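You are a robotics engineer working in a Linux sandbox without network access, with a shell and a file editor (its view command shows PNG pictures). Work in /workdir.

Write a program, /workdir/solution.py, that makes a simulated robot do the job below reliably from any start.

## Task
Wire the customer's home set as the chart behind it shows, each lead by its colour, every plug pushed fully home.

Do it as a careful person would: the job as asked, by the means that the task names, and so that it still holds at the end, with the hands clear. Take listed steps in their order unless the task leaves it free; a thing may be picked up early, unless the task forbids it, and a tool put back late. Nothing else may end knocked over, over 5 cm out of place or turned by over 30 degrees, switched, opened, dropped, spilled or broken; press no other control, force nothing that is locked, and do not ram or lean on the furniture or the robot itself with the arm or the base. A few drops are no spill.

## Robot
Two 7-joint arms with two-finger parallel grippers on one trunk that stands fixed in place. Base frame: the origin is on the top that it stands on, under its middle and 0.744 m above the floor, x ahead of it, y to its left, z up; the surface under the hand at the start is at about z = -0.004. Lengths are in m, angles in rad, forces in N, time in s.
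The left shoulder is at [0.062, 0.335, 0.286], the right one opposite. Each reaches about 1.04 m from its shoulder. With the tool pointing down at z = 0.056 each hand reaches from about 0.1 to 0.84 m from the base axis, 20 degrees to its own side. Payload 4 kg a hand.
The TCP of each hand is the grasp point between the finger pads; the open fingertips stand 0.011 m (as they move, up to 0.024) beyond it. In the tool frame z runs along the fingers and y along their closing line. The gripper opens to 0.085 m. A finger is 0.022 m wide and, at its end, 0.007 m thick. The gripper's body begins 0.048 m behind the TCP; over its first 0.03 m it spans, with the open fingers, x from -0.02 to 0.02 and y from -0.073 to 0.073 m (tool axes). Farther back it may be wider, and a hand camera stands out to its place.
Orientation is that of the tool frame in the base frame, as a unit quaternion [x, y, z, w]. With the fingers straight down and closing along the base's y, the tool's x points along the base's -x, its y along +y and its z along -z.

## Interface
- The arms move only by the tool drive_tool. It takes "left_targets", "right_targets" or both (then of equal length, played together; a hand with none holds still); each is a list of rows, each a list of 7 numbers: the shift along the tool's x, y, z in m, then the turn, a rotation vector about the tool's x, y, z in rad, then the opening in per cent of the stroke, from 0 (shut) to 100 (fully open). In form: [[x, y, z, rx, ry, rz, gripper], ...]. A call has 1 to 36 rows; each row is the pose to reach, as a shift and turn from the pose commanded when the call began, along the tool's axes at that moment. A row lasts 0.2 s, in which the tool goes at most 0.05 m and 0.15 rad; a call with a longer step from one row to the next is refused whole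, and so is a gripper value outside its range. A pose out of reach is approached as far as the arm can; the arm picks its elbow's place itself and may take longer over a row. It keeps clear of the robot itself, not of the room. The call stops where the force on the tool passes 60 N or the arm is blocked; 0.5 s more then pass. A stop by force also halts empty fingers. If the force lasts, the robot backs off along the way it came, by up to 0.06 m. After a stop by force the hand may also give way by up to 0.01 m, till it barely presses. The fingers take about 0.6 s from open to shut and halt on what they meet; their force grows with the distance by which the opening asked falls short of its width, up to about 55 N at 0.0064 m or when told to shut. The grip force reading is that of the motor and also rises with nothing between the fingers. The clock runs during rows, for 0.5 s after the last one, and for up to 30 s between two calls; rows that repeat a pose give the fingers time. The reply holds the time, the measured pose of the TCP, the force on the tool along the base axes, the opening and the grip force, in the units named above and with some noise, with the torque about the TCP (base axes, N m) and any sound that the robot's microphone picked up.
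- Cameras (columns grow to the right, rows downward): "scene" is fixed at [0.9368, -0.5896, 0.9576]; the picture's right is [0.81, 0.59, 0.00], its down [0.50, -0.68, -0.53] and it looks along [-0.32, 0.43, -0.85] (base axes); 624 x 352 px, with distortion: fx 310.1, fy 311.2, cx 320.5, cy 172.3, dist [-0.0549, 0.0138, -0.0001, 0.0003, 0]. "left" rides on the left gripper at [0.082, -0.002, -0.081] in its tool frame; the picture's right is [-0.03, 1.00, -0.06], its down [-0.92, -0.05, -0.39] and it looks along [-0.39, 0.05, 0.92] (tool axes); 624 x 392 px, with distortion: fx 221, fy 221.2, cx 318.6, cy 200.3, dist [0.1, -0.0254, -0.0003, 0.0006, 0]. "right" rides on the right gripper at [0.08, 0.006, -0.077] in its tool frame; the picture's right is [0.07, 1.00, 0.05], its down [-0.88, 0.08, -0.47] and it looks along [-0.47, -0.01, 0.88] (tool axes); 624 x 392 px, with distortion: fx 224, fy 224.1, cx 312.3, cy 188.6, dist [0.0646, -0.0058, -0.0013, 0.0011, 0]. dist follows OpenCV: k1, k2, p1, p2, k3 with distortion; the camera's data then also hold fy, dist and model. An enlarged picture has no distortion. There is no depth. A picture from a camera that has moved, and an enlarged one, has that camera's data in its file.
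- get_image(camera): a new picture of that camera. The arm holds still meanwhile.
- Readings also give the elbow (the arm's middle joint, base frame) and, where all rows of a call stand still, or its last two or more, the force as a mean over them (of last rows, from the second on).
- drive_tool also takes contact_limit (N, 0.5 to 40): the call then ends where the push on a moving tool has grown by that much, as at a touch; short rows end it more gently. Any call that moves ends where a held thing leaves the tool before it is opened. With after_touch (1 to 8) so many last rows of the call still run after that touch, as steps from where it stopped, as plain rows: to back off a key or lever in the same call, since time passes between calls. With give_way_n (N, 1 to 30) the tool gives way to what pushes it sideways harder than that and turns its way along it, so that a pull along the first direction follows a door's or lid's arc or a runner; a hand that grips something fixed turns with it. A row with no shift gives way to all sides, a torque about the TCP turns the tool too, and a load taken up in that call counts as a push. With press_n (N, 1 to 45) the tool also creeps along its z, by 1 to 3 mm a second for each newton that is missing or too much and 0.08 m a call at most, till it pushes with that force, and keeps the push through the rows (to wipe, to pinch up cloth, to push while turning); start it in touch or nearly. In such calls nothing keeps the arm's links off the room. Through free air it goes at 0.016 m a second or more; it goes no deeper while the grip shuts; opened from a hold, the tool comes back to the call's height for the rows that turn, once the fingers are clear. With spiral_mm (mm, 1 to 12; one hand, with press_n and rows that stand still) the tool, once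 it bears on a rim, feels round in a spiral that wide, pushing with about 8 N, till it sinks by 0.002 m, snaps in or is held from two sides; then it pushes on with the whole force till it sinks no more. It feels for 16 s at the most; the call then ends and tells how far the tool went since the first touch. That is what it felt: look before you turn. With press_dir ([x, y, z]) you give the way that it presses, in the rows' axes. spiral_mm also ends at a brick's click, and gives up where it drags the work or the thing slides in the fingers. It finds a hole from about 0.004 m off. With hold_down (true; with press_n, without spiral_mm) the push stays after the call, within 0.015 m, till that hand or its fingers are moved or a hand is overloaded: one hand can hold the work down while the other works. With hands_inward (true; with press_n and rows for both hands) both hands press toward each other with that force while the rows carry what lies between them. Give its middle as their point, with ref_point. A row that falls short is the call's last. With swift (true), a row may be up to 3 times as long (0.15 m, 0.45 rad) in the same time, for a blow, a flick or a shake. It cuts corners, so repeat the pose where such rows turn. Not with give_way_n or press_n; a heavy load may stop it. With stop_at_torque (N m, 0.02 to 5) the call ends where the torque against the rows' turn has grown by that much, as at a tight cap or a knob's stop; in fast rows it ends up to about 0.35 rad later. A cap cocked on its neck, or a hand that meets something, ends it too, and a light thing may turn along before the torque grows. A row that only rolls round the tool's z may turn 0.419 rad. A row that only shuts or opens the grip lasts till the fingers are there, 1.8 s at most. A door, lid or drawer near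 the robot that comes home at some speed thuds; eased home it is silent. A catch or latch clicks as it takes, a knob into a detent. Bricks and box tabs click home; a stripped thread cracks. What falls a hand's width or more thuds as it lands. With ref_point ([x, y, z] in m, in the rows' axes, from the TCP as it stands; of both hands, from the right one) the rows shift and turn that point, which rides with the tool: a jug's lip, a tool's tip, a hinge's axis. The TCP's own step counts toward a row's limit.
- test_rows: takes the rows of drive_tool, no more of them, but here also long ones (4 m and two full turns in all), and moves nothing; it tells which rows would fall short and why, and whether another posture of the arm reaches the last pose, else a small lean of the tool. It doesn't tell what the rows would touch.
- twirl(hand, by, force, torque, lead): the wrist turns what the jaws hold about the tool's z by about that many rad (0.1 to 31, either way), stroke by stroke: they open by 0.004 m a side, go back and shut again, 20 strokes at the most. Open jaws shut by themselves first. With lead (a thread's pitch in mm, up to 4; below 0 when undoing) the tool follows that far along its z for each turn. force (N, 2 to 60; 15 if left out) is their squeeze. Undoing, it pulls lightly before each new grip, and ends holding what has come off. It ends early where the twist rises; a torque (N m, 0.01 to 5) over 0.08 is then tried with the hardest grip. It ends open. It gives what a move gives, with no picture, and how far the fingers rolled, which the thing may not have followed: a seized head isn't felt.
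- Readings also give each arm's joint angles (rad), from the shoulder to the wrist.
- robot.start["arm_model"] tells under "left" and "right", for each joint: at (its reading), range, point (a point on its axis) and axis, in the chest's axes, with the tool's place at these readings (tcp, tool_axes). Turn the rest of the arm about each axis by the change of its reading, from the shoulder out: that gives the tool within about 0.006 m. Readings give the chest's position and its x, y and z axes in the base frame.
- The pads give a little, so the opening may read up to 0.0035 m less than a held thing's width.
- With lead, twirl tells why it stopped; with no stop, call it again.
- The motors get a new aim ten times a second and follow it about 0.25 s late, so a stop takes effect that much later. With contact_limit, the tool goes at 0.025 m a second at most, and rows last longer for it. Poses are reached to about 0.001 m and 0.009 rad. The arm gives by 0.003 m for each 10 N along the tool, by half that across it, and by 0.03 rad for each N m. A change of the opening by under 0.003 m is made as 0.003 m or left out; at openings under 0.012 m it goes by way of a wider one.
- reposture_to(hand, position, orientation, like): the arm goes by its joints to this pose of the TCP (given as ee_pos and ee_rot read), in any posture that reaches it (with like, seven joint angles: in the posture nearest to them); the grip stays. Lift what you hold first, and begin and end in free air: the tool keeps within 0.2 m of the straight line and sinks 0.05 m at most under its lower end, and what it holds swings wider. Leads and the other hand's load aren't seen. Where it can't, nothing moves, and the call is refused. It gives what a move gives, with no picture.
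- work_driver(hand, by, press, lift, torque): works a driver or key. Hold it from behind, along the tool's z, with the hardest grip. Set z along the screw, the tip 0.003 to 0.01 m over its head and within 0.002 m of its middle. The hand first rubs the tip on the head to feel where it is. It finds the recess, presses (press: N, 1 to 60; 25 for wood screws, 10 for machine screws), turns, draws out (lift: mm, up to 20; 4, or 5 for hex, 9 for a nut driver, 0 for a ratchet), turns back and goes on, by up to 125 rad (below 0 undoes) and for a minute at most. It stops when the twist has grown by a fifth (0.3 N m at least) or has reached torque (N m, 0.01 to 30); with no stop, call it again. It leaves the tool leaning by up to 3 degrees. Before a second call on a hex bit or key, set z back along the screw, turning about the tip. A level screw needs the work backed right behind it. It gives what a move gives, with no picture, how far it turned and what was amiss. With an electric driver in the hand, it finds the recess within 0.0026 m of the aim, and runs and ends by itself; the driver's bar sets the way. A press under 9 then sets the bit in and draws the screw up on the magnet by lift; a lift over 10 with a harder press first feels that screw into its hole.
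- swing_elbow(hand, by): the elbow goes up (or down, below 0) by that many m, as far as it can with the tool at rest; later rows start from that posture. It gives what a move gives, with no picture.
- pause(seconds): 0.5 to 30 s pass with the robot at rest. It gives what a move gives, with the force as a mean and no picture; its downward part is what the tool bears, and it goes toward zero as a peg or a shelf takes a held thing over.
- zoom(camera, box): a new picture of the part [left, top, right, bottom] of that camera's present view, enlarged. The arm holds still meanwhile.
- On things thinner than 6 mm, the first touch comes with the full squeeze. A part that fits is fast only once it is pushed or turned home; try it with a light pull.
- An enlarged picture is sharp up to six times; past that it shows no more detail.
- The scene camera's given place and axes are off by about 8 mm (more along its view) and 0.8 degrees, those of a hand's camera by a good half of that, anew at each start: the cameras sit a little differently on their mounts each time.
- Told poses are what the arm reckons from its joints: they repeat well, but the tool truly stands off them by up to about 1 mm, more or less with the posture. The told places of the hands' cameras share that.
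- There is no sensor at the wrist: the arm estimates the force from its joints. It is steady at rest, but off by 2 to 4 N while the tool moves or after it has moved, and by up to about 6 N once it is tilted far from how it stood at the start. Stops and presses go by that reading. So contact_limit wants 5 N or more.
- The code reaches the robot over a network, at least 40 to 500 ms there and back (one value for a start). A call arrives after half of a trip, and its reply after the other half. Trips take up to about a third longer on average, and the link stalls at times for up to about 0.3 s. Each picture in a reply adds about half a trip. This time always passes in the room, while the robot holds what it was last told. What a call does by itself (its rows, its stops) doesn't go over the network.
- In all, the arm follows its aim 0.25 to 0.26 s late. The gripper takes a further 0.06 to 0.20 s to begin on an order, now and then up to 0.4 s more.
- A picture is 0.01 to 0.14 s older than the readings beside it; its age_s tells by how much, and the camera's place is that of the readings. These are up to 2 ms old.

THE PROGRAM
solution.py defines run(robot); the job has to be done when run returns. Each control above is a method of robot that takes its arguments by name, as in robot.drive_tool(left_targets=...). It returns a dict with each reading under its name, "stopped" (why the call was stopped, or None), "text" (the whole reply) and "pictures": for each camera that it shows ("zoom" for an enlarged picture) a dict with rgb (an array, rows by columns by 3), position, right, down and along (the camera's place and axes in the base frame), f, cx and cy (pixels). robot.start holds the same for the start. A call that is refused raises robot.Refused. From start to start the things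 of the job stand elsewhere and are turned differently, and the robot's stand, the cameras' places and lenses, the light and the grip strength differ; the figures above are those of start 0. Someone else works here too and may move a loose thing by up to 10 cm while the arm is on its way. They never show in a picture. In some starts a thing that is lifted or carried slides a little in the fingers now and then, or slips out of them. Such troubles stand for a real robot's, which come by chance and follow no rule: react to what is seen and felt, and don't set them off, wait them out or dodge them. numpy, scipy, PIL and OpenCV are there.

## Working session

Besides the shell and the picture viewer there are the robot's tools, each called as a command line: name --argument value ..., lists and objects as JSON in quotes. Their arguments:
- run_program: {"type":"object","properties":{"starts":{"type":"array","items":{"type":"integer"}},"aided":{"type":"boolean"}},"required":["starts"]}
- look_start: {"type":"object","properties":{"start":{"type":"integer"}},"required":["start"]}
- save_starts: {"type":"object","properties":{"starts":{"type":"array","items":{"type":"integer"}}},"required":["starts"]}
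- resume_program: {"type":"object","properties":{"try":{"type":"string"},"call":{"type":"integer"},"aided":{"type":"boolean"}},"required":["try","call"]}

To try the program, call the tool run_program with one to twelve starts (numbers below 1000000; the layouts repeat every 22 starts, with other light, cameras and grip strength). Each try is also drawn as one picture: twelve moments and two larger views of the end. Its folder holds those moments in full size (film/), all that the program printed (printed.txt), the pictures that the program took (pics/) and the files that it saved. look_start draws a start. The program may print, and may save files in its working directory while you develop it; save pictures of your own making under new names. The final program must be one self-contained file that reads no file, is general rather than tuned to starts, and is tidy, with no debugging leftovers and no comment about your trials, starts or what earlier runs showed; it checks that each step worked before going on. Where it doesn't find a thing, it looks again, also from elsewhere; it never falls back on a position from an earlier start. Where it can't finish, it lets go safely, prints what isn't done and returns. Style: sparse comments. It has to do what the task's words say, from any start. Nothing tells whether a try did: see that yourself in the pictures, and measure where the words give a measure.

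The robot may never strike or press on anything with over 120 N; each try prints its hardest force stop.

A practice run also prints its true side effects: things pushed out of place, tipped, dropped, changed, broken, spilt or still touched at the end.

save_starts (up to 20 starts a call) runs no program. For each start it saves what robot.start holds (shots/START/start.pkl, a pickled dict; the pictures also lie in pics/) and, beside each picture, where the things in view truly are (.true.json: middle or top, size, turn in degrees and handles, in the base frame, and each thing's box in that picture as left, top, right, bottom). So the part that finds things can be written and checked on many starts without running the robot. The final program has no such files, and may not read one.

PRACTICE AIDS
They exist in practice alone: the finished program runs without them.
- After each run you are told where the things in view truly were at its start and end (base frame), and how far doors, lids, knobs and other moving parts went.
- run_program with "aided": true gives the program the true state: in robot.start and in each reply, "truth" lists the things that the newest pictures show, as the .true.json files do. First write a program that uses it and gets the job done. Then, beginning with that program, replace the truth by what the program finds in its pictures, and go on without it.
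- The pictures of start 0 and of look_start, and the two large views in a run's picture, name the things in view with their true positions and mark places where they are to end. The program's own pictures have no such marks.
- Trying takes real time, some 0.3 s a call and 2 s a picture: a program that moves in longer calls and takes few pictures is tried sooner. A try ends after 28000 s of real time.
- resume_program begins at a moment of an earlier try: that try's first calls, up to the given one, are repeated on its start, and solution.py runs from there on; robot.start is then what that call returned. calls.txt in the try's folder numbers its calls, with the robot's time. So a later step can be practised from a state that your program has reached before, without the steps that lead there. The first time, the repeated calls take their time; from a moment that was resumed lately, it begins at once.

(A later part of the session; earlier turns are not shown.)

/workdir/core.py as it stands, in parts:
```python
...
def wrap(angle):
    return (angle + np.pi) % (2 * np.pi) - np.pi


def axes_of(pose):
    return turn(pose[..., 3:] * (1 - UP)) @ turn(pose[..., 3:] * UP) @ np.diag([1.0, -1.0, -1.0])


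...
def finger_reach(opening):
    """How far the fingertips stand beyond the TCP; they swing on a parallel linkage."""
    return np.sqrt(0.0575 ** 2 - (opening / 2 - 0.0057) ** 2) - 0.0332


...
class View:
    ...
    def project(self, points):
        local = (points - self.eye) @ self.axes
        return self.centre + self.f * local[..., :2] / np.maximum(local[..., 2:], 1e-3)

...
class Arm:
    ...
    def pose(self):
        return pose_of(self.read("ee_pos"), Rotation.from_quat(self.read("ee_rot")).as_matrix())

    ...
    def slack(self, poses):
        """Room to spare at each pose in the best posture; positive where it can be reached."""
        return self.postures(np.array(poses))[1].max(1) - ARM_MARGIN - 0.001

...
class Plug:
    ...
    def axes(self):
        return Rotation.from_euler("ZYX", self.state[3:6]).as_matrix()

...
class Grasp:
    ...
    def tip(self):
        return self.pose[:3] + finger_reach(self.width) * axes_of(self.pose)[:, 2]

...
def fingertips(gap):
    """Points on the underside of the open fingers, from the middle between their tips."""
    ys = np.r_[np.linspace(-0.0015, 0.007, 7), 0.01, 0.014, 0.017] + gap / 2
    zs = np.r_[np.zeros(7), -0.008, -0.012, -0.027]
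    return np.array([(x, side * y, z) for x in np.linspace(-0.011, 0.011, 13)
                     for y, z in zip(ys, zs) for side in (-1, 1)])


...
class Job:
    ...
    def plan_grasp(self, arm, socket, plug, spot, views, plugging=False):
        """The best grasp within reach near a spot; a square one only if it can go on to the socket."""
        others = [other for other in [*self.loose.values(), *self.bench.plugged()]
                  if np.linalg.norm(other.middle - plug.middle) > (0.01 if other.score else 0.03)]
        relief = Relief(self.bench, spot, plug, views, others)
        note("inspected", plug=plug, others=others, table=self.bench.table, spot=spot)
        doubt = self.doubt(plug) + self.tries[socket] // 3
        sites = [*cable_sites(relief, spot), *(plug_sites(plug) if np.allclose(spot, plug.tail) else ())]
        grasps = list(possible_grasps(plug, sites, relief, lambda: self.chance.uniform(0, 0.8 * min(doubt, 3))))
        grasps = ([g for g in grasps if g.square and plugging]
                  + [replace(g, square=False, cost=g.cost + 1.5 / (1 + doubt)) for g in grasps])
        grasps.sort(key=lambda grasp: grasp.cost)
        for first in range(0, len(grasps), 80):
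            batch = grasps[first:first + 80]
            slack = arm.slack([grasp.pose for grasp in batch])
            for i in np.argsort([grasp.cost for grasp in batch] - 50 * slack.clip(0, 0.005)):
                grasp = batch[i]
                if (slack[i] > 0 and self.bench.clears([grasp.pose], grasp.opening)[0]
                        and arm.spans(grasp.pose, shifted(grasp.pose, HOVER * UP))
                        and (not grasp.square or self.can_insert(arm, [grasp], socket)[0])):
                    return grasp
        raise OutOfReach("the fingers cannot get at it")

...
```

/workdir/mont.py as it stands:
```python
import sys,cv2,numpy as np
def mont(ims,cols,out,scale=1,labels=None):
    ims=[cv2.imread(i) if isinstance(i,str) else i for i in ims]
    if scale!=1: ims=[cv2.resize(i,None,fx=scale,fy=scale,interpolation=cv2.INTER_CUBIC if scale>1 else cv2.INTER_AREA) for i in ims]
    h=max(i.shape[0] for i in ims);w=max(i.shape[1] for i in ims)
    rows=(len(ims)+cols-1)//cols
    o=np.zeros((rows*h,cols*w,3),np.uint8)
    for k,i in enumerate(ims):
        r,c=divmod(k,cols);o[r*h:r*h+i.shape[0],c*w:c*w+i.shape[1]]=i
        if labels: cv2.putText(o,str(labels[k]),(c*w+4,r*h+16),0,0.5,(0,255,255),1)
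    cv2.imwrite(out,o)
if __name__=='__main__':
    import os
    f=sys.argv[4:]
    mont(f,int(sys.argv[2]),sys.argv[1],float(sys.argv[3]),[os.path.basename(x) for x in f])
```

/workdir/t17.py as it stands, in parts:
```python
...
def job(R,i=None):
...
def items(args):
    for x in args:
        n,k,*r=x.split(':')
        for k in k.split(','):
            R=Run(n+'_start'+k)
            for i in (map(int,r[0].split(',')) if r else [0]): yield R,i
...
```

run_program --starts '[89,90,95,96,98,101,103,104,105,109]'

```text
start 89: the program ran to its end; ended at 2575 s after 1076 calls; force stops 0; side effects: none; picture: runs/024_start89/film.png
truly, at the start (base frame, m): green lead middle [0.85, -0.247, -0.004]; green plug middle [0.754, -0.244, 0.0], turned 84.0 degrees; green plug middle [0.733, -0.228, -0.001], turned 92.0 degrees; black lead middle [0.863, -0.333, -0.004]; black plug middle [0.738, -0.409, -0.001], turned 115.0 degrees; black plug middle [0.776, -0.258, -0.001], turned 91.0 degrees; red lead middle [0.818, 0.067, -0.003]; red plug middle [0.72, 0.062, -0.001], turned 78.0 degrees; red plug middle [0.703, 0.089, -0.001], turned 90.0 degrees; yellow lead middle [0.851, 0.174, -0.004]; yellow plug middle [0.793, 0.14, 0.0], turned 39.0 degrees; yellow plug middle [0.713, 0.231, -0.001], turned 70.0 degrees; blue lead middle [0.841, -0.044, -0.004]; blue plug middle [0.737, -0.149, -0.001], turned 127.0 degrees; blue plug middle [0.755, -0.036, -0.001], turned 132.0 degrees; white lead middle [0.872, 0.281, -0.005]
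truly, at the end (base frame, m): green lead middle [0.792, -0.324, 0.008]; green plug middle [0.698, -0.421, 0.026], turned 98.0 degrees; green plug middle [0.677, -0.25, 0.026], turned 97.0 degrees; black lead middle [0.789, -0.262, 0.01]; black plug middle [0.688, -0.327, 0.026], turned 97.0 degrees; black plug middle [0.674, -0.208, 0.026], turned 97.0 degrees; red lead middle [0.769, -0.122, 0.007]; red plug middle [0.667, -0.168, 0.026], turned 97.0 degrees; red plug middle [0.658, -0.095, 0.026], turned 97.0 degrees; yellow lead middle [0.738, 0.073, 0.012]; yellow plug middle [0.652, -0.048, 0.026], turned 97.0 degrees; yellow plug middle [0.625, 0.161, 0.026], turned 97.0 degrees; blue lead middle [0.75, 0.045, 0.008]; blue plug middle [0.646, -0.001, 0.026], turned 97.0 degrees; blue plug middle [0.636, 0.079, 0.026], turned 97.0 degrees; white lead middle [0.723, 0.274, 0.009]

start 90: the program ran to its end; ended at 2031 s after 903 calls; force stops 0; side effects: none; picture: runs/024_start90/film.png
truly, at the start (base frame, m): green lead middle [0.86, -0.142, -0.008]; green plug middle [0.805, -0.235, -0.003], turned 98.0 degrees; green plug middle [0.73, -0.162, -0.003], turned 131.0 degrees; black lead middle [0.844, -0.322, -0.007]; black plug middle [0.728, -0.372, -0.004], turned 116.0 degrees; black plug middle [0.747, -0.26, -0.004], turned 78.0 degrees; red lead middle [0.726, -0.036, -0.007]; red plug middle [0.658, -0.011, -0.003], turned 24.0 degrees; red plug middle [0.644, 0.083, -0.003], turned 39.0 degrees; yellow lead middle [0.784, 0.206, -0.007]; yellow plug middle [0.661, 0.143, -0.003], turned 116.0 degrees; yellow plug middle [0.712, 0.197, -0.003], turned 122.0 degrees; blue lead middle [0.708, -0.169, -0.005];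 blue plug middle [0.604, -0.172, -0.003], turned 71.0 degrees; blue plug middle [0.605, -0.13, -0.003], turned 56.0 degrees; white lead middle [0.708, 0.379, -0.007]
truly, at the end (base frame, m): green lead middle [0.695, -0.286, 0.006]; green plug middle [0.593, -0.383, 0.023], turned 91.0 degrees; green plug middle [0.59, -0.209, 0.023], turned 91.0 degrees; black lead middle [0.695, -0.236, 0.022]; black plug middle [0.593, -0.289, 0.024], turned 91.0 degrees; black plug middle [0.592, -0.169, 0.023], turned -90.0 degrees; red lead middle [0.698, -0.089, 0.006]; red plug middle [0.589, -0.128, 0.023], turned 91.0 degrees; red plug middle [0.589, -0.053, 0.023], turned 91.0 degrees; yellow lead middle [0.687, 0.103, 0.01]; yellow plug middle [0.588, -0.007, 0.023], turned 91.0 degrees; yellow plug middle [0.586, 0.204, 0.023], turned 90.0 degrees; blue lead middle [0.694, 0.091, 0.006]; blue plug middle [0.587, 0.039, 0.023], turned 91.0 degrees; blue plug middle [0.586, 0.121, 0.024], turned 90.0 degrees; white lead middle [0.695, 0.306, 0.006]

start 95: the program ran to its end; ended at 1927 s after 936 calls; force stops 0; side effects: none; picture: runs/024_start95/film.png
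truly, at the start (base frame, m): green lead middle [0.806, -0.253, 0.002]; green plug middle [0.702, -0.334, 0.005], turned 116.0 degrees; green plug middle [0.697, -0.21, 0.005], turned 87.0 degrees; black lead middle [0.738, -0.483, 0.002]; black plug middle [0.673, -0.367, 0.005], turned 20.0 degrees; black plug middle [0.766, -0.384, 0.005], turned 12.0 degrees; red lead middle [0.74, 0.032, 0.002]; red plug middle [0.621, -0.009, 0.005], turned 91.0 degrees; red plug middle [0.641, 0.068, 0.005], turned 97.0 degrees; yellow lead middle [0.79, 0.135, 0.002]; yellow plug middle [0.678, 0.176, 0.005], turned 64.0 degrees; yellow plug middle [0.711, 0.195, 0.005], turned 74.0 degrees; blue lead middle [0.758, -0.153, 0.002]; blue plug middle [0.646, -0.165, 0.005], turned 67.0 degrees; blue plug middle [0.662, -0.087, 0.005], turned 54.0 degrees; white lead middle [0.737, 0.445, 0.002]
truly, at the end (base frame, m): green lead middle [0.677, -0.336, 0.015]; green plug middle [0.563, -0.411, 0.032], turned 84.0 degrees; green plug middle [0.582, -0.239, 0.032], turned 84.0 degrees; black lead middle [0.676, -0.298, 0.035]; black plug middle [0.575, -0.319, 0.032], turned 83.0 degrees; black plug middle [0.588, -0.199, 0.032], turned 83.0 degrees; red lead middle [0.702, -0.134, 0.015]; red plug middle [0.591, -0.159, 0.032], turned 84.0 degrees; red plug middle [0.599, -0.083, 0.032], turned 84.0 degrees; yellow lead middle [0.716, 0.055, 0.017]; yellow plug middle [0.604, -0.038, 0.032], turned 84.0 degrees; yellow plug middle [0.627, 0.172, 0.032], turned 84.0 degrees; blue lead middle [0.721, 0.053, 0.014]; blue plug middle [0.609, 0.008, 0.031], turned 84.0 degrees; blue plug middle [0.618, 0.09, 0.032], turned 84.0 degrees; white lead middle [0.747, 0.254, 0.015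]

start 96: the program ran to its end; ended at 1834 s after 802 calls; force stops 0; side effects: none; picture: runs/024_start96/film.png
truly, at the start (base frame, m): green lead middle [0.789, -0.405, -0.002]; green plug middle [0.666, -0.424, 0.002], turned 88.0 degrees; green plug middle [0.698, -0.357, 0.002], turned 64.0 degrees; black lead middle [0.807, -0.491, -0.002]; black plug middle [0.728, -0.514, 0.001], turned 70.0 degrees; black plug middle [0.673, -0.468, 0.001], turned 88.0 degrees; red lead middle [0.738, -0.081, -0.002]; red plug middle [0.63, -0.108, 0.002], turned 83.0 degrees; red plug middle [0.628, -0.028, 0.002], turned 68.0 degrees; yellow lead middle [0.795, 0.059, -0.001]; yellow plug middle [0.713, -0.019, 0.002], turned 120.0 degrees; yellow plug middle [0.685, 0.03, 0.002], turned 120.0 degrees; blue lead middle [0.756, -0.191, -0.002]; blue plug middle [0.655, -0.236, 0.002], turned 87.0 degrees; blue plug middle [0.638, -0.154, 0.002], turned 91.0 degrees; white lead middle [0.763, 0.124, -0.001]
truly, at the end (base frame, m): green lead middle [0.729, -0.448, 0.011]; green plug middle [0.628, -0.542, 0.029], turned 92.0 degrees; green plug middle [0.623, -0.369, 0.028], turned 91.0 degrees; black lead middle [0.734, -0.385, 0.012]; black plug middle [0.627, -0.448, 0.029], turned 91.0 degrees; black plug middle [0.624, -0.328, 0.029], turned 91.0 degrees; red lead middle [0.729, -0.245, 0.012]; red plug middle [0.621, -0.287, 0.029], turned 91.0 degrees; red plug middle [0.62, -0.213, 0.029], turned 92.0 degrees; yellow lead middle [0.716, -0.058, 0.011]; yellow plug middle [0.618, -0.166, 0.029], turned 91.0 degrees; yellow plug middle [0.613, 0.044, 0.029], turned 91.0 degrees; blue lead middle [0.725, -0.072, 0.011];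 blue plug middle [0.617, -0.119, 0.029], turned 91.0 degrees; blue plug middle [0.615, -0.038, 0.029], turned 91.0 degrees; white lead middle [0.722, 0.148, 0.011]

start 98: the program ran to its end; ended at 2019 s after 940 calls; force stops 0; side effects: none; picture: runs/024_start98/film.png
truly, at the start (base frame, m): green lead middle [0.77, -0.192, -0.001]; green plug middle [0.683, -0.23, 0.003], turned 74.0 degrees; green plug middle [0.653, -0.213, 0.003], turned 115.0 degrees; black lead middle [0.873, -0.38, -0.003]; black plug middle [0.79, -0.367, 0.003], turned 71.0 degrees; black plug middle [0.75, -0.345, 0.003], turned 87.0 degrees; red lead middle [0.775, 0.11, 0.001]; red plug middle [0.667, 0.095, 0.003], turned 88.0 degrees; red plug middle [0.666, 0.115, 0.004], turned 98.0 degrees; yellow lead middle [0.75, 0.168, 0.003]; yellow plug middle [0.648, 0.157, 0.003], turned 88.0 degrees; yellow plug middle [0.648, 0.242, 0.003], turned 59.0 degrees; blue lead middle [0.746, 0.01, -0.001]; blue plug middle [0.705, -0.086, 0.003], turned 146.0 degrees; blue plug middle [0.628, -0.042, 0.003], turned 122.0 degrees; white lead middle [0.732, 0.427, -0.001]
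truly, at the end (base frame, m): green lead middle [0.697, -0.301, 0.013]; green plug middle [0.589, -0.393, 0.03], turned 88.0 degrees; green plug middle [0.595, -0.22, 0.03], turned 88.0 degrees; black lead middle [0.703, -0.253, 0.015]; black plug middle [0.594, -0.299, 0.03], turned 88.0 degrees; black plug middle [0.598, -0.179, 0.031], turned 89.0 degrees; red lead middle [0.707, -0.107, 0.013]; red plug middle [0.597, -0.138, 0.03], turned 88.0 degrees; red plug middle [0.599, -0.064, 0.03], turned 88.0 degrees; yellow lead middle [0.704, 0.083, 0.016]; yellow plug middle [0.601, -0.017, 0.031], turned 88.0 degrees; yellow plug middle [0.607, 0.193, 0.03], turned 88.0 degrees; blue lead middle [0.711, 0.063, 0.012]; blue plug middle [0.602, 0.03, 0.03], turned 88.0 degrees; blue plug middle [0.605, 0.111, 0.03], turned 88.0 degrees; white lead middle [0.721, 0.287, 0.013]

start 101: the program ran to its end; ended at 4197 s after 1680 calls; force stops 0; side effects: none; picture: runs/024_start101/film.png
truly, at the start (base frame, m): green lead middle [0.817, -0.48, 0.004]; green plug middle [0.718, -0.53, 0.006], turned 106.0 degrees; green plug middle [0.703, -0.478, 0.007], turned 96.0 degrees; black lead middle [0.682, -0.66, 0.002]; black plug middle [0.538, -0.667, 0.006], turned 85.0 degrees; black plug middle [0.642, -0.551, 0.006], turned 47.0 degrees; red lead middle [0.758, -0.222, 0.003]; red plug middle [0.656, -0.272, 0.006], turned 102.0 degrees; red plug middle [0.645, -0.218, 0.006], turned 100.0 degrees; yellow lead middle [0.792, -0.164, 0.003]; yellow plug middle [0.686, -0.157, 0.007], turned 70.0 degrees; yellow plug middle [0.689, -0.108, 0.006], turned 74.0 degrees; blue lead middle [0.772, -0.425, 0.006]; blue plug middle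 [0.694, -0.374, 0.006], turned 33.0 degrees; blue plug middle [0.696, -0.338, 0.006], turned 49.0 degrees; white lead middle [0.818, -0.045, 0.002]
truly, at the end (base frame, m): green lead middle [0.649, -0.594, 0.017]; green plug middle [0.526, -0.657, 0.033], turned 77.0 degrees; green plug middle [0.567, -0.488, 0.033], turned 76.0 degrees; black lead middle [0.669, -0.532, 0.015]; black plug middle [0.55, -0.566, 0.032], turned 77.0 degrees; black plug middle [0.578, -0.449, 0.033], turned 76.0 degrees; red lead middle [0.7, -0.4, 0.016]; red plug middle [0.586, -0.409, 0.033], turned 76.0 degrees; red plug middle [0.603, -0.336, 0.033], turned 77.0 degrees; yellow lead middle [0.744, -0.279, 0.009]; yellow plug middle [0.614, -0.291, 0.033], turned 77.0 degrees; yellow plug middle [0.689, -0.162, 0.006], turned 46.0 degrees; blue lead middle [0.736, -0.235, 0.016]; blue plug middle [0.625, -0.246, 0.033], turned 77.0 degrees; blue plug middle [0.644, -0.167, 0.033], turned 76.0 degrees; white lead middle [0.807, -0.119, 0.005]
Not done: the yellow plug is not home in socket 10.
Not done: the white plug is not home in socket 11.
Not done: the white plug is not home in socket 12.

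start 103: the program ran to its end; ended at 3651 s after 1529 calls; force stops 0; side effects: none; picture: runs/024_start103/film.png
truly, at the start (base frame, m): green lead middle [0.773, -0.524, -0.006]; green plug middle [0.664, -0.461, -0.004], turned 52.0 degrees; green plug middle [0.726, -0.433, -0.003], turned 48.0 degrees; black lead middle [0.707, -0.598, -0.005]; black plug middle [0.587, -0.656, -0.004], turned 110.0 degrees; black plug middle [0.615, -0.568, -0.004], turned 110.0 degrees; red lead middle [0.775, -0.303, -0.008]; red plug middle [0.68, -0.222, -0.004], turned 18.0 degrees; red plug middle [0.802, -0.175, -0.004], turned 6.0 degrees; yellow lead middle [0.853, -0.117, -0.006]; yellow plug middle [0.743, -0.072, -0.004], turned 56.0 degrees; yellow plug middle [0.784, -0.037, -0.004], turned 58.0 degrees; blue lead middle [0.742, -0.411, -0.008]; blue plug middle [0.63, -0.397, -0.004], turned 69.0 degrees; blue plug middle [0.65, -0.345, -0.004], turned 69.0 degrees; white lead middle [0.88, -0.033, -0.007]
truly, at the end (base frame, m): green lead middle [0.68, -0.557, 0.006]; green plug middle [0.562, -0.624, 0.023], turned 81.0 degrees; green plug middle [0.591, -0.453, 0.023], turned 81.0 degrees; black lead middle [0.694, -0.496, 0.006]; black plug middle [0.579, -0.532, 0.023], turned 81.0 degrees; black plug middle [0.599, -0.413, 0.023], turned 81.0 degrees; red lead middle [0.762, -0.319, -0.001]; red plug middle [0.604, -0.372, 0.023], turned 81.0 degrees; red plug middle [0.796, -0.149, -0.004], turned 10.0 degrees; yellow lead middle [0.77, -0.038, 0.006]; yellow plug middle [0.714, -0.102, -0.004], turned -56.0 degrees; yellow plug middle [0.658, -0.045, 0.023], turned -99.0 degrees; blue lead middle [0.746,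 -0.227, -0.002]; blue plug middle [0.64, -0.315, -0.004], turned 107.0 degrees; blue plug middle [0.644, -0.127, 0.023], turned 80.0 degrees; white lead middle [0.784, 0.036, 0.006]
Not done: the red plug is not home in socket 6.
Not done: the yellow plug is not home in socket 7.
Not done: the blue plug is not home in socket 8.

start 104: the program ran to its end; ended at 3897 s after 1667 calls; force stops 0; side effects: none; picture: runs/024_start104/film.png
truly, at the start (base frame, m): green lead middle [0.855, -0.337, -0.004]; green plug middle [0.726, -0.284, 0.0], turned 81.0 degrees; green plug middle [0.805, -0.287, 0.0], turned 62.0 degrees; black lead middle [0.796, -0.426, -0.004]; black plug middle [0.698, -0.501, 0.0], turned 117.0 degrees; black plug middle [0.683, -0.412, 0.0], turned 107.0 degrees; red lead middle [0.815, -0.019, -0.004]; red plug middle [0.685, -0.092, 0.0], turned 89.0 degrees; red plug middle [0.741, 0.014, 0.0], turned 97.0 degrees; yellow lead middle [0.864, 0.162, -0.004]; yellow plug middle [0.796, 0.101, 0.0], turned 102.0 degrees; yellow plug middle [0.726, 0.173, 0.0], turned 86.0 degrees; blue lead middle [0.814, -0.086, -0.002]; blue plug middle [0.78, -0.151, 0.0], turned 107.0 degrees; blue plug middle [0.709, -0.173, 0.0], turned 139.0 degrees; white lead middle [0.764, 0.249, -0.004]
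truly, at the end (base frame, m): green lead middle [0.748, -0.383, 0.014]; green plug middle [0.667, -0.292, 0.027], turned 94.0 degrees; green plug middle [0.68, -0.464, 0.028], turned 95.0 degrees; black lead middle [0.778, -0.305, 0.01]; black plug middle [0.674, -0.37, 0.027], turned 95.0 degrees; black plug middle [0.665, -0.251, 0.027], turned 94.0 degrees; red lead middle [0.758, -0.142, 0.009]; red plug middle [0.66, -0.209, 0.027], turned 94.0 degrees; red plug middle [0.654, -0.137, 0.027], turned 94.0 degrees; yellow lead middle [0.743, 0.022, 0.013]; yellow plug middle [0.651, -0.089, 0.027], turned 95.0 degrees; yellow plug middle [0.634, 0.12, 0.027], turned 94.0 degrees; blue lead middle [0.75, 0.017, 0.009]; blue plug middle [0.647, -0.042, 0.027], turned 94.0 degrees; blue plug middle [0.641, 0.038, 0.027], turned 94.0 degrees; white lead middle [0.735, 0.236, 0.009]
Not done: the black plug is not home in socket 4.

start 105: the program ran to its end; ended at 2011 s after 850 calls; force stops 0; side effects: none; picture: runs/024_start105/film.png
truly, at the start (base frame, m): green lead middle [0.819, -0.306, -0.004]; green plug middle [0.688, -0.351, 0.0], turned 102.0 degrees; green plug middle [0.736, -0.24, 0.0], turned 80.0 degrees; black lead middle [0.885, -0.496, -0.004]; black plug middle [0.756, -0.531, -0.001], turned 94.0 degrees; black plug middle [0.797, -0.453, -0.001], turned 84.0 degrees; red lead middle [0.861, -0.019, -0.001]; red plug middle [0.759, -0.087, 0.0], turned 105.0 degrees; red plug middle [0.746, 0.008, 0.0], turned 99.0 degrees; yellow lead middle [0.767, 0.005, -0.004]; yellow plug middle [0.654, -0.004, 0.0], turned 80.0 degrees; yellow plug middle [0.663, 0.051, 0.0], turned 80.0 degrees; blue lead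 middle [0.9, -0.103, -0.002]; blue plug middle [0.816, -0.172, 0.0], turned 107.0 degrees; blue plug middle [0.793, -0.128, 0.0], turned 96.0 degrees; white lead middle [0.816, 0.179, -0.004]
truly, at the end (base frame, m): green lead middle [0.771, -0.397, 0.009]; green plug middle [0.675, -0.494, 0.026], turned 96.0 degrees; green plug middle [0.658, -0.321, 0.026], turned 95.0 degrees; black lead middle [0.768, -0.324, 0.009]; black plug middle [0.668, -0.4, 0.026], turned 96.0 degrees; black plug middle [0.656, -0.281, 0.026], turned 95.0 degrees; red lead middle [0.754, -0.189, 0.01]; red plug middle [0.65, -0.24, 0.026], turned 96.0 degrees; red plug middle [0.643, -0.166, 0.026], turned 96.0 degrees; yellow lead middle [0.728, -0.004, 0.013]; yellow plug middle [0.638, -0.12, 0.026], turned 96.0 degrees; yellow plug middle [0.617, 0.09, 0.026], turned 95.0 degrees; blue lead middle [0.736, -0.017, 0.009]; blue plug middle [0.633, -0.074, 0.026], turned 96.0 degrees; blue plug middle [0.625, 0.008, 0.026], turned 96.0 degrees; white lead middle [0.717, 0.204, 0.011]

start 109: the program ran to its end; ended at 1808 s after 856 calls; force stops 0; side effects: none; picture: runs/024_start109/film.png
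truly, at the start (base frame, m): green lead middle [0.779, -0.418, -0.006]; green plug middle [0.755, -0.545, -0.002], turned 156.0 degrees; green plug middle [0.641, -0.419, -0.002], turned 101.0 degrees; black lead middle [0.669, -0.637, -0.006]; black plug middle [0.558, -0.572, -0.002], turned 53.0 degrees; black plug middle [0.605, -0.58, -0.002], turned 75.0 degrees; red lead middle [0.858, -0.276, -0.005]; red plug middle [0.72, -0.299, -0.002], turned 93.0 degrees; red plug middle [0.783, -0.233, -0.001], turned 97.0 degrees; yellow lead middle [0.784, -0.121, -0.006]; yellow plug middle [0.668, -0.045, -0.002], turned 45.0 degrees; yellow plug middle [0.774, -0.02, -0.002], turned 34.0 degrees; blue lead middle [0.767, -0.23, -0.006]; blue plug middle [0.655, -0.253, -0.002], turned 87.0 degrees; blue plug middle [0.658, -0.197, -0.002], turned 87.0 degrees; white lead middle [0.819, 0.182, -0.006]
truly, at the end (base frame, m): green lead middle [0.657, -0.556, 0.008]; green plug middle [0.537, -0.619, 0.026], turned 79.0 degrees; green plug middle [0.571, -0.45, 0.025], turned 79.0 degrees; black lead middle [0.641, -0.535, 0.038]; black plug middle [0.558, -0.528, 0.026], turned 77.0 degrees; black plug middle [0.581, -0.41, 0.025], turned 78.0 degrees; red lead middle [0.7, -0.356, 0.008]; red plug middle [0.587, -0.369, 0.025], turned 79.0 degrees; red plug middle [0.601, -0.297, 0.025], turned 79.0 degrees; yellow lead middle [0.73, -0.166, 0.011]; yellow plug middle [0.61, -0.25, 0.025], turned 79.0 degrees; yellow plug middle [0.651, -0.044, 0.025], turned 79.0 degrees; blue lead middle [0.735, -0.185, 0.007]; blue plug middle [0.62, -0.204, 0.025], turned 79.0 degrees; blue plug middle [0.635, -0.125, 0.025], turned 79.0 degrees; white lead middle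 [0.779, 0.034, 0.008]
```

```bash
cd /workdir; python3 rv.py -t 024 | cut -c1-210
```

```text
== 024_start89 L1 cpu [479] t [2574.4] bla1:22 whi11:22 gre0:16 gre2:36 bla3:36 red4:28 red5:16 yel9:16 whi10:36 yel6:22 blu7:16 blu8:22 
3 n184 r blue(20,400|51) s0.7>8!480 i0.9 z9 st14 c2.9 t0.13 w0.0 !! the fingers closed to 0.0000 m
29 n1048 FINAL min0.83 gap-1.0,-0.1
   n 30 {}
== 024_start90 L2 cpu [423] t [2030.7] yel9:22 whi11:36 blu7:22 red4:22 whi10:22 gre2:22 bla3:36 bla1:22 gre0:22 red5:22 yel6:22 blu8:16 
3 n173 r green(152,222|36) s0.8>2!200 i0.8 z6 st14(65,205|3) c1.7 t0.45 TOW318 w14.3
24 n875 FINAL min0.72 gap-0.8,0.1
   n 25 {}
== 024_start95 L7 cpu [395] t [1926.7] red4:22 bla1:22 bla3:22 gre2:28 gre0:22 blu8:16 red5:16 blu7:36 yel6:22 yel9:16 whi10:22 whi11:22 
0 n91 r black(113,55|-61) s0.6>1!0 i0.6 z5 st11(74,-6|68) c2.9 t0.45 TOW320 w11.6
21 n791 l white(34,780|51) s1.0>10 i0.9 z6 SQ c1.1 t0.21 w30.5 !! the fingers closed to 0.0305 m
25 n908 FINAL min0.63 gap-1.2,0.0
   n 26 {}
== 024_start96 L8 cpu [332] t [1834.4] gre2:16 bla3:36 red4:36 gre0:22 bla1:22 whi11:22 whi10:28 yel9:22 blu8:22 yel6:22 blu7:22 red5:22 
21 n775 FINAL min0.63 gap-1.3,-0.2
   n 22 {}
== 024_start98 L10 cpu [454] t [2018.8] bla1:22 gre2:22 blu8:22 bla3:0 gre0:16 red4:36 yel9:22 whi10:22 whi11:28 red5:22 blu7:22 yel6:22 
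2 n144 r black(169,52|-1) s1.0>3!80 i0.9 z6 st11(64,82|0) c1.8 t0.45 TOW319 w11.7
26 n912 FINAL min0.62 gap-1.0,-0.3
   n 27 {}
== 024_start101 L13 cpu [953] t [4197.4] bla1:28 blu8:22 bla3:22 gre2:36 red4:22 gre0:22 yel6:22 blu7:22 red5:22 ND yellow  10. ND white  11. ND white  12. 
15 n580 r white(66,593|23) s0.9>10!620 i0.9 z6 st20(54,614|11) c2.0 t0.30 w20.4 !! the right arm cannot get there over the partition
18 n679 r white(53,606|2) s1.0>10!580 i0.9 z6 st20(37,573|0) c0.9 t0.26 w20.4 !! the right arm cannot get there over the partition
25 n902 l white(50,631|-16) s1.0>11!720 i1.0 z6 st4(78,589|-42) c4.2 t0.55 HAUL45(112,618) w3.0
26 n940 r white(57,580|-20) s0.9>11!620 i0.9 z6 st4(38,617|-3) c4.4 t0.47 HAUL30(104,563) h0.00[-0.1,1.0] w3.0
39 n1347 r white(57,585|158) s0.4>10!560 i0.4 z6 HAUL50(54,574) !! the fingers cannot get at it
40 n1364 r white(40,573|17) s0.5>11!620 i0.7 z18 st20(70,637|16) c0.9 t0.15 w20.4 !! the right arm cannot get there over the partition
41 n1395 r white(66,605|24) s0.9>10!580 i0.9 z6 st4(40,571|1) c3.6 t0.45 HAUL34(117,629) w6.7
48 n1625 r white(63,608|1) s0.8>10!580 i0.8 z6 st3(59,589|-48) c2.1 t0.55 HAUL34(119,607) w2.2
   n 50 {(10, 'the right arm cannot get there over the partition'): 4}
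== 024_start103 L15 cpu [895] t [3651.3] bla3:22 bla1:28 gre0:16 gre2:22 blu8:22 red4:28 whi11:22 whi10:22 yel9:22 ND red  6. ND yellow  7. ND blue  8. 
0 n89 l white(125,678|-38) s1.1>10!600 i0.9 z6 st20(47,606|-3) c2.3 t0.55 CAUGHT[ 0.   0.  -6.5] w20.4
2 n152 r red(174,479|-75) s0.9>5!460 i0.8 z7 HAUL30(185,430) !! the fingers cannot get at it
4 n207 r red(174,479|-68) s0.9>5!400 i0.8 z11 st14(64,394|-2) c2.4 t0.56 SNAG w14.0 !! the right arm was stopped: stopped in row 1 (right hand): th
5 n236 r red(181,470|-53) s0.9>5!400 i0.9 z6 st3(153,400|-103) c4.0 t0.45 HAUL240(207,294) w1.7
6 n268 r blue(54,289|-12) s0.8>8!380 i0.7 z6 st4(70,380|-1) c3.9 t0.21 HAUL30(103,277) w2.8
8 n334 r red(170,476|-87) s0.8>5!540 i0.8 z6 HAUL40(174,416) !! the fingers cannot get at it
9 n351 r red(170,476|-88) s0.8>5!540 i0.8 z7 st14 c4.4 t0.47 h0.75[2.1,0.5] w0.0 !! the fingers closed to 0.0000 m
12 n418 r red(169,482|-91) s0.8>5!540 i0.8 z7 st14 c2.9 t0.47 h0.72[2.1,0.2] w0.0 !! the fingers closed to 0.0000 m
13 n442 r red(169,488|-91) s0.9>5!540 i0.8 z7 st14 c3.4 t0.68 w27.7 !! the fingers closed to 0.0277 m
14 n469 r yellow(130,614|-37) s0.8>9!560 i0.8 z6 st14 c3.7 t0.55 w27.7 !! the fingers closed to 0.0277 m
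15 n498 r yellow(127,608|-34) s0.9>9!560 i0.8 z7 st14 c2.6 t0.55 w27.2 !! the fingers closed to 0.0272 m
25 n828 r yellow(122,610|-28) s0.9>9!560 i0.9 z7 st3(116,558|-79) c2.9 t0.55 HAUL265(188,466) w2.5
28 n934 r yellow(112,610|-63) s0.8>9!560 i0.8 z7 st4 c5.5 t0.55 HAUL30(136,563) touch5.8 !! the fingers met something
29 n960 r yellow(112,610|-62) s0.8>9!560 i0.8 z7 st14 c4.4 t0.47 w0.0 !! the fingers closed to 0.0000 m
30 n990 r yellow(109,614|-65) s0.8>9!560 i0.8 z7 st14 c3.8 t0.47 w0.0 !! the fingers closed to 0.0000 m
33 n1084 r yellow(127,597|-56) s0.7>9!540 i0.8 z8 HAUL34(158,552) !! the fingers cannot get at it
36 n1167 r yellow(28,472|27) s0.9>6!440 i0.9 z7 st14(65,433|2) c2.2 t0.28 TOW320 w15.7
   n 50 {(5, 'the fingers cannot get at it'): 12, (5, 'the fingers closed to 0.0000 m'): 3, (9, 'the fingers closed to 0.0000 m'): 4}
== 024_start104 L16 cpu [525] t [3897.1] blu8:22 red4:22 gre2:22 whi11:28 yel9:22 whi10:28 bla1:28 yel6:22 gre0:36 blu7:16 red5:22 ND black  4. 
4 n303 l yellow(109,631|-7) s0.9>9!600 i0.9 z6 st14(64,606|0) c1.6 t0.26 TOW319 w14.8
8 n434 r black(18,51|11) s0.9>3 i0.8 z5 SQ c0.2 t0.00 w11.5 ih0.42[-0.3] P 4.7/6 1.9/11 -1.1/16* -1.2/19* seat0.3[-0.9,-0.1]
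18 n779 r black(5,207|0) s0.7>3!220 i0.5 z33 st11(65,219|0) c1.5 t0.08 SNAG w11.5 seat0.8[-0.5,0.1] !! the right arm was stopped: stopped in row 2 (right hand): th
20 n853 r black(7,208|0) s0.8>3!220 i0.5 z34 st11(64,219|0) c1.5 t0.08 SNAG h0.53[-1.9,-0.0] w11.5 seat0.9[-0.7,0.0] !! the right arm was stopped: stopped in row 2 (right hand): th
21 n888 r black(4,205|0) s0.7>3!220 i0.7 z5 HAUL40(71,223) !! the fingers cannot get at it
24 n975 r black(7,189|-3) s0.8>3!220 !! it is not where it seemed to be
28 n1090 r black(77,224|-31) s1.0>3 i0.9 z5 SQ c0.1 t0.15 w11.5 ih0.76[-1.2] P 4.0/7 1.0/11 -1.4/16* -1.4/20* seat0.3[-0.8,-0.2]
29 n1127 r black(9,229|179) s0.6>3!220 i0.6 z5 HAUL30(23,209) !! the fingers cannot get at it
35 n1317 r black(78,220|-27) s1.0>3 i1.0 z5 SQ c0.2 t0.08 w11.5 ih0.78[-0.9] P 5.2/5 4.0/10 -0.5/10* -0.5/18* seat0.3[-0.6,-0.0]
39 n1405 l black(7,210|179) s0.7>3!220 !! the left arm cannot look there
47 n1612 r black(49,214|-19) s1.0>3 i1.0 z5 SQ c0.2 t0.08 w11.5 ih0.72[-0.9] P 4.3/6 1.7/11 -0.7/18* -0.7/22* seat0.3[-1.1,-0.0]
48 n1649 l black(10,232|-178) s0.6>3!220 !! the left arm cannot look there
   n 50 {(3, "the right arm was stopped: stopped in row 2 (right hand): the force on the tool changed by as much as was asked; the commanded pose now lies on the row's line, as far along as the tool got"): 13, 
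== 024_start105 L17 cpu [349] t [2010.9] whi11:28 gre2:22 whi10:46 yel9:22 red5:16 red4:22 bla3:22 gre0:22 bla1:22 blu7:22 yel6:22 blu8:16 
9 n376 r red(130,484|-58) s1.0>5!340 i1.0 z6 st4(70,342|-9) c5.2 t0.55 HAUL30(155,440) w6.5
22 n823 FINAL min0.70 gap-1.2,0.1
   n 23 {}
== 024_start109 L21 cpu [296] t [1807.5] gre2:22 red4:22 blu8:22 red5:22 blu7:22 yel6:22 yel9:22 whi10:28 whi11:22 bla3:28 bla1:22 
1 n129 r green(181,120|89) s0.8>0!100 i0.9 z6 st14 c3.7 t0.47 w28.1 !! the fingers closed to 0.0281 m
2 n155 r green(175,126|85) s0.8>0!100 i0.9 z6 st14 c3.1 t0.39 w28.1 !! the fingers closed to 0.0281 m
15 n599 r green(170,130|79) s0.8>0!80 i0.8 z5 st4(68,84|11) c4.3 t0.55 HAUL45(182,195) w2.6
21 n795 r green(61,87|14) s0.9>0 i0.8 z5 SQ c3.5 t0.08 CAUGHT[-1.   1.8 -4.5] w15.2 ih0.80[-3.8] P 4.9/4 3.5/12 -1.2/13* -1.9/20* seat0.8[-0.8,0.3]
22 n829 FINAL min0.66 gap-1.2,-0.1
   n 23 {}
```

```bash
cd /workdir && cat > gv.py <<'EOF'
# gv.py 024:103:9,12 -> fingertips drawn on a close view and the hover view
from t17 import *
ims=[]
for R,i in items(sys.argv[1:]):
    a=R.att[i]; g=a['grasp']['grasp']; b=R.bench; p=g.plug; A=axes_of(g.pose)
    print(R.name,i,'x%.1f z%.1f open%.1f askew%.2f pitch%.2f roll%.2f c%.1f sl%.1f'%(1000*(g.tip-p.state[:3])@p.axes[:,0],1000*(g.tip[2]-a['inspected']['table']),1000*g.opening,wrap(g.pose[5]-p.heading),A[2,0],A[2,1],g.cost,1000*[x for x in job(R).arms if x.name==a['attempt']['arm']][0].slack([g.pose])[0]),'w',a.get('grip',{}).get('width'),a.get('grip',{}).get('off'))
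    v=a['hover']['view']; im=v.rgb[...,::-1].copy()
    for q in v.project(g.pose[:3]+(fingertips(g.opening)+[0,0,finger_reach(g.opening)])@A.T): cv2.circle(im,tuple(np.int32(q)),1,(255,0,255),-1)
    cv2.putText(im,'%s:%d'%(R.name[9:],i),(3,14),0,0.5,(0,255,255)); ims.append(cv2.resize(im,None,fx=.7,fy=.7,interpolation=cv2.INTER_AREA))
mont(ims,4,'v/a.png')
EOF
python3 gv.py 024:103:4,9,12,13,14,29,30 024:109:1,2 024:95:21 024:89:3
```

```text
024_start103 4 x16.6 z10.3 open50.2 askew0.81 pitch0.52 roll-0.13 c2.4 sl2.1 w 0.014 [ 0.002  0.002  0.006  0.005 -0.006  0.001]
024_start103 9 x-2.6 z9.5 open53.8 askew2.32 pitch0.43 roll0.13 c4.4 sl1.8 w 0.0 [ 0.003  0.     0.006 -0.003 -0.009 -0.007]
024_start103 12 x-2.5 z9.5 open53.9 askew2.32 pitch0.43 roll0.13 c2.9 sl2.3 w 0.0 [ 0.002  0.     0.006  0.002 -0.007 -0.008]
024_start103 13 x-2.0 z9.6 open55.8 askew2.29 pitch0.63 roll0.00 c3.4 sl0.0 w 0.0277 [-0.     0.001  0.001 -0.001 -0.006 -0.003]
024_start103 14 x21.2 z9.7 open50.2 askew0.85 pitch0.52 roll0.00 c3.7 sl0.6 w 0.0277 [-0.     0.     0.001  0.001 -0.003 -0.005]
024_start103 29 x-3.4 z9.7 open56.6 askew2.32 pitch0.43 roll0.13 c4.4 sl3.7 w 0.0 [ 0.002  0.001  0.006 -0.001 -0.011  0.002]
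024_start103 30 x-3.3 z9.7 open56.3 askew2.32 pitch0.43 roll0.13 c3.8 sl4.3 w 0.0 [ 0.002  0.001  0.006 -0.001 -0.005  0.006]
024_start109 1 x23.3 z9.3 open50.6 askew-0.82 pitch0.43 roll0.13 c3.7 sl0.2 w 0.0281 [ 0.001 -0.     0.002 -0.003  0.    -0.006]
024_start109 2 x23.8 z8.5 open50.8 askew-0.83 pitch0.36 roll0.13 c3.1 sl0.3 w 0.0281 [-0.    -0.     0.002 -0.001  0.002  0.002]
024_start95 21 x18.4 z2.7 open53.5 askew-0.85 pitch0.21 roll-0.00 c1.1 sl20.6 w 0.0305 [ 0.    -0.     0.     0.001  0.001  0.004]
024_start89 3 x18.5 z8.8 open49.0 askew-0.85 pitch0.00 roll-0.13 c2.9 sl4.8 w 0.0 [ 0.002 -0.     0.004  0.002  0.001  0.   ]
```

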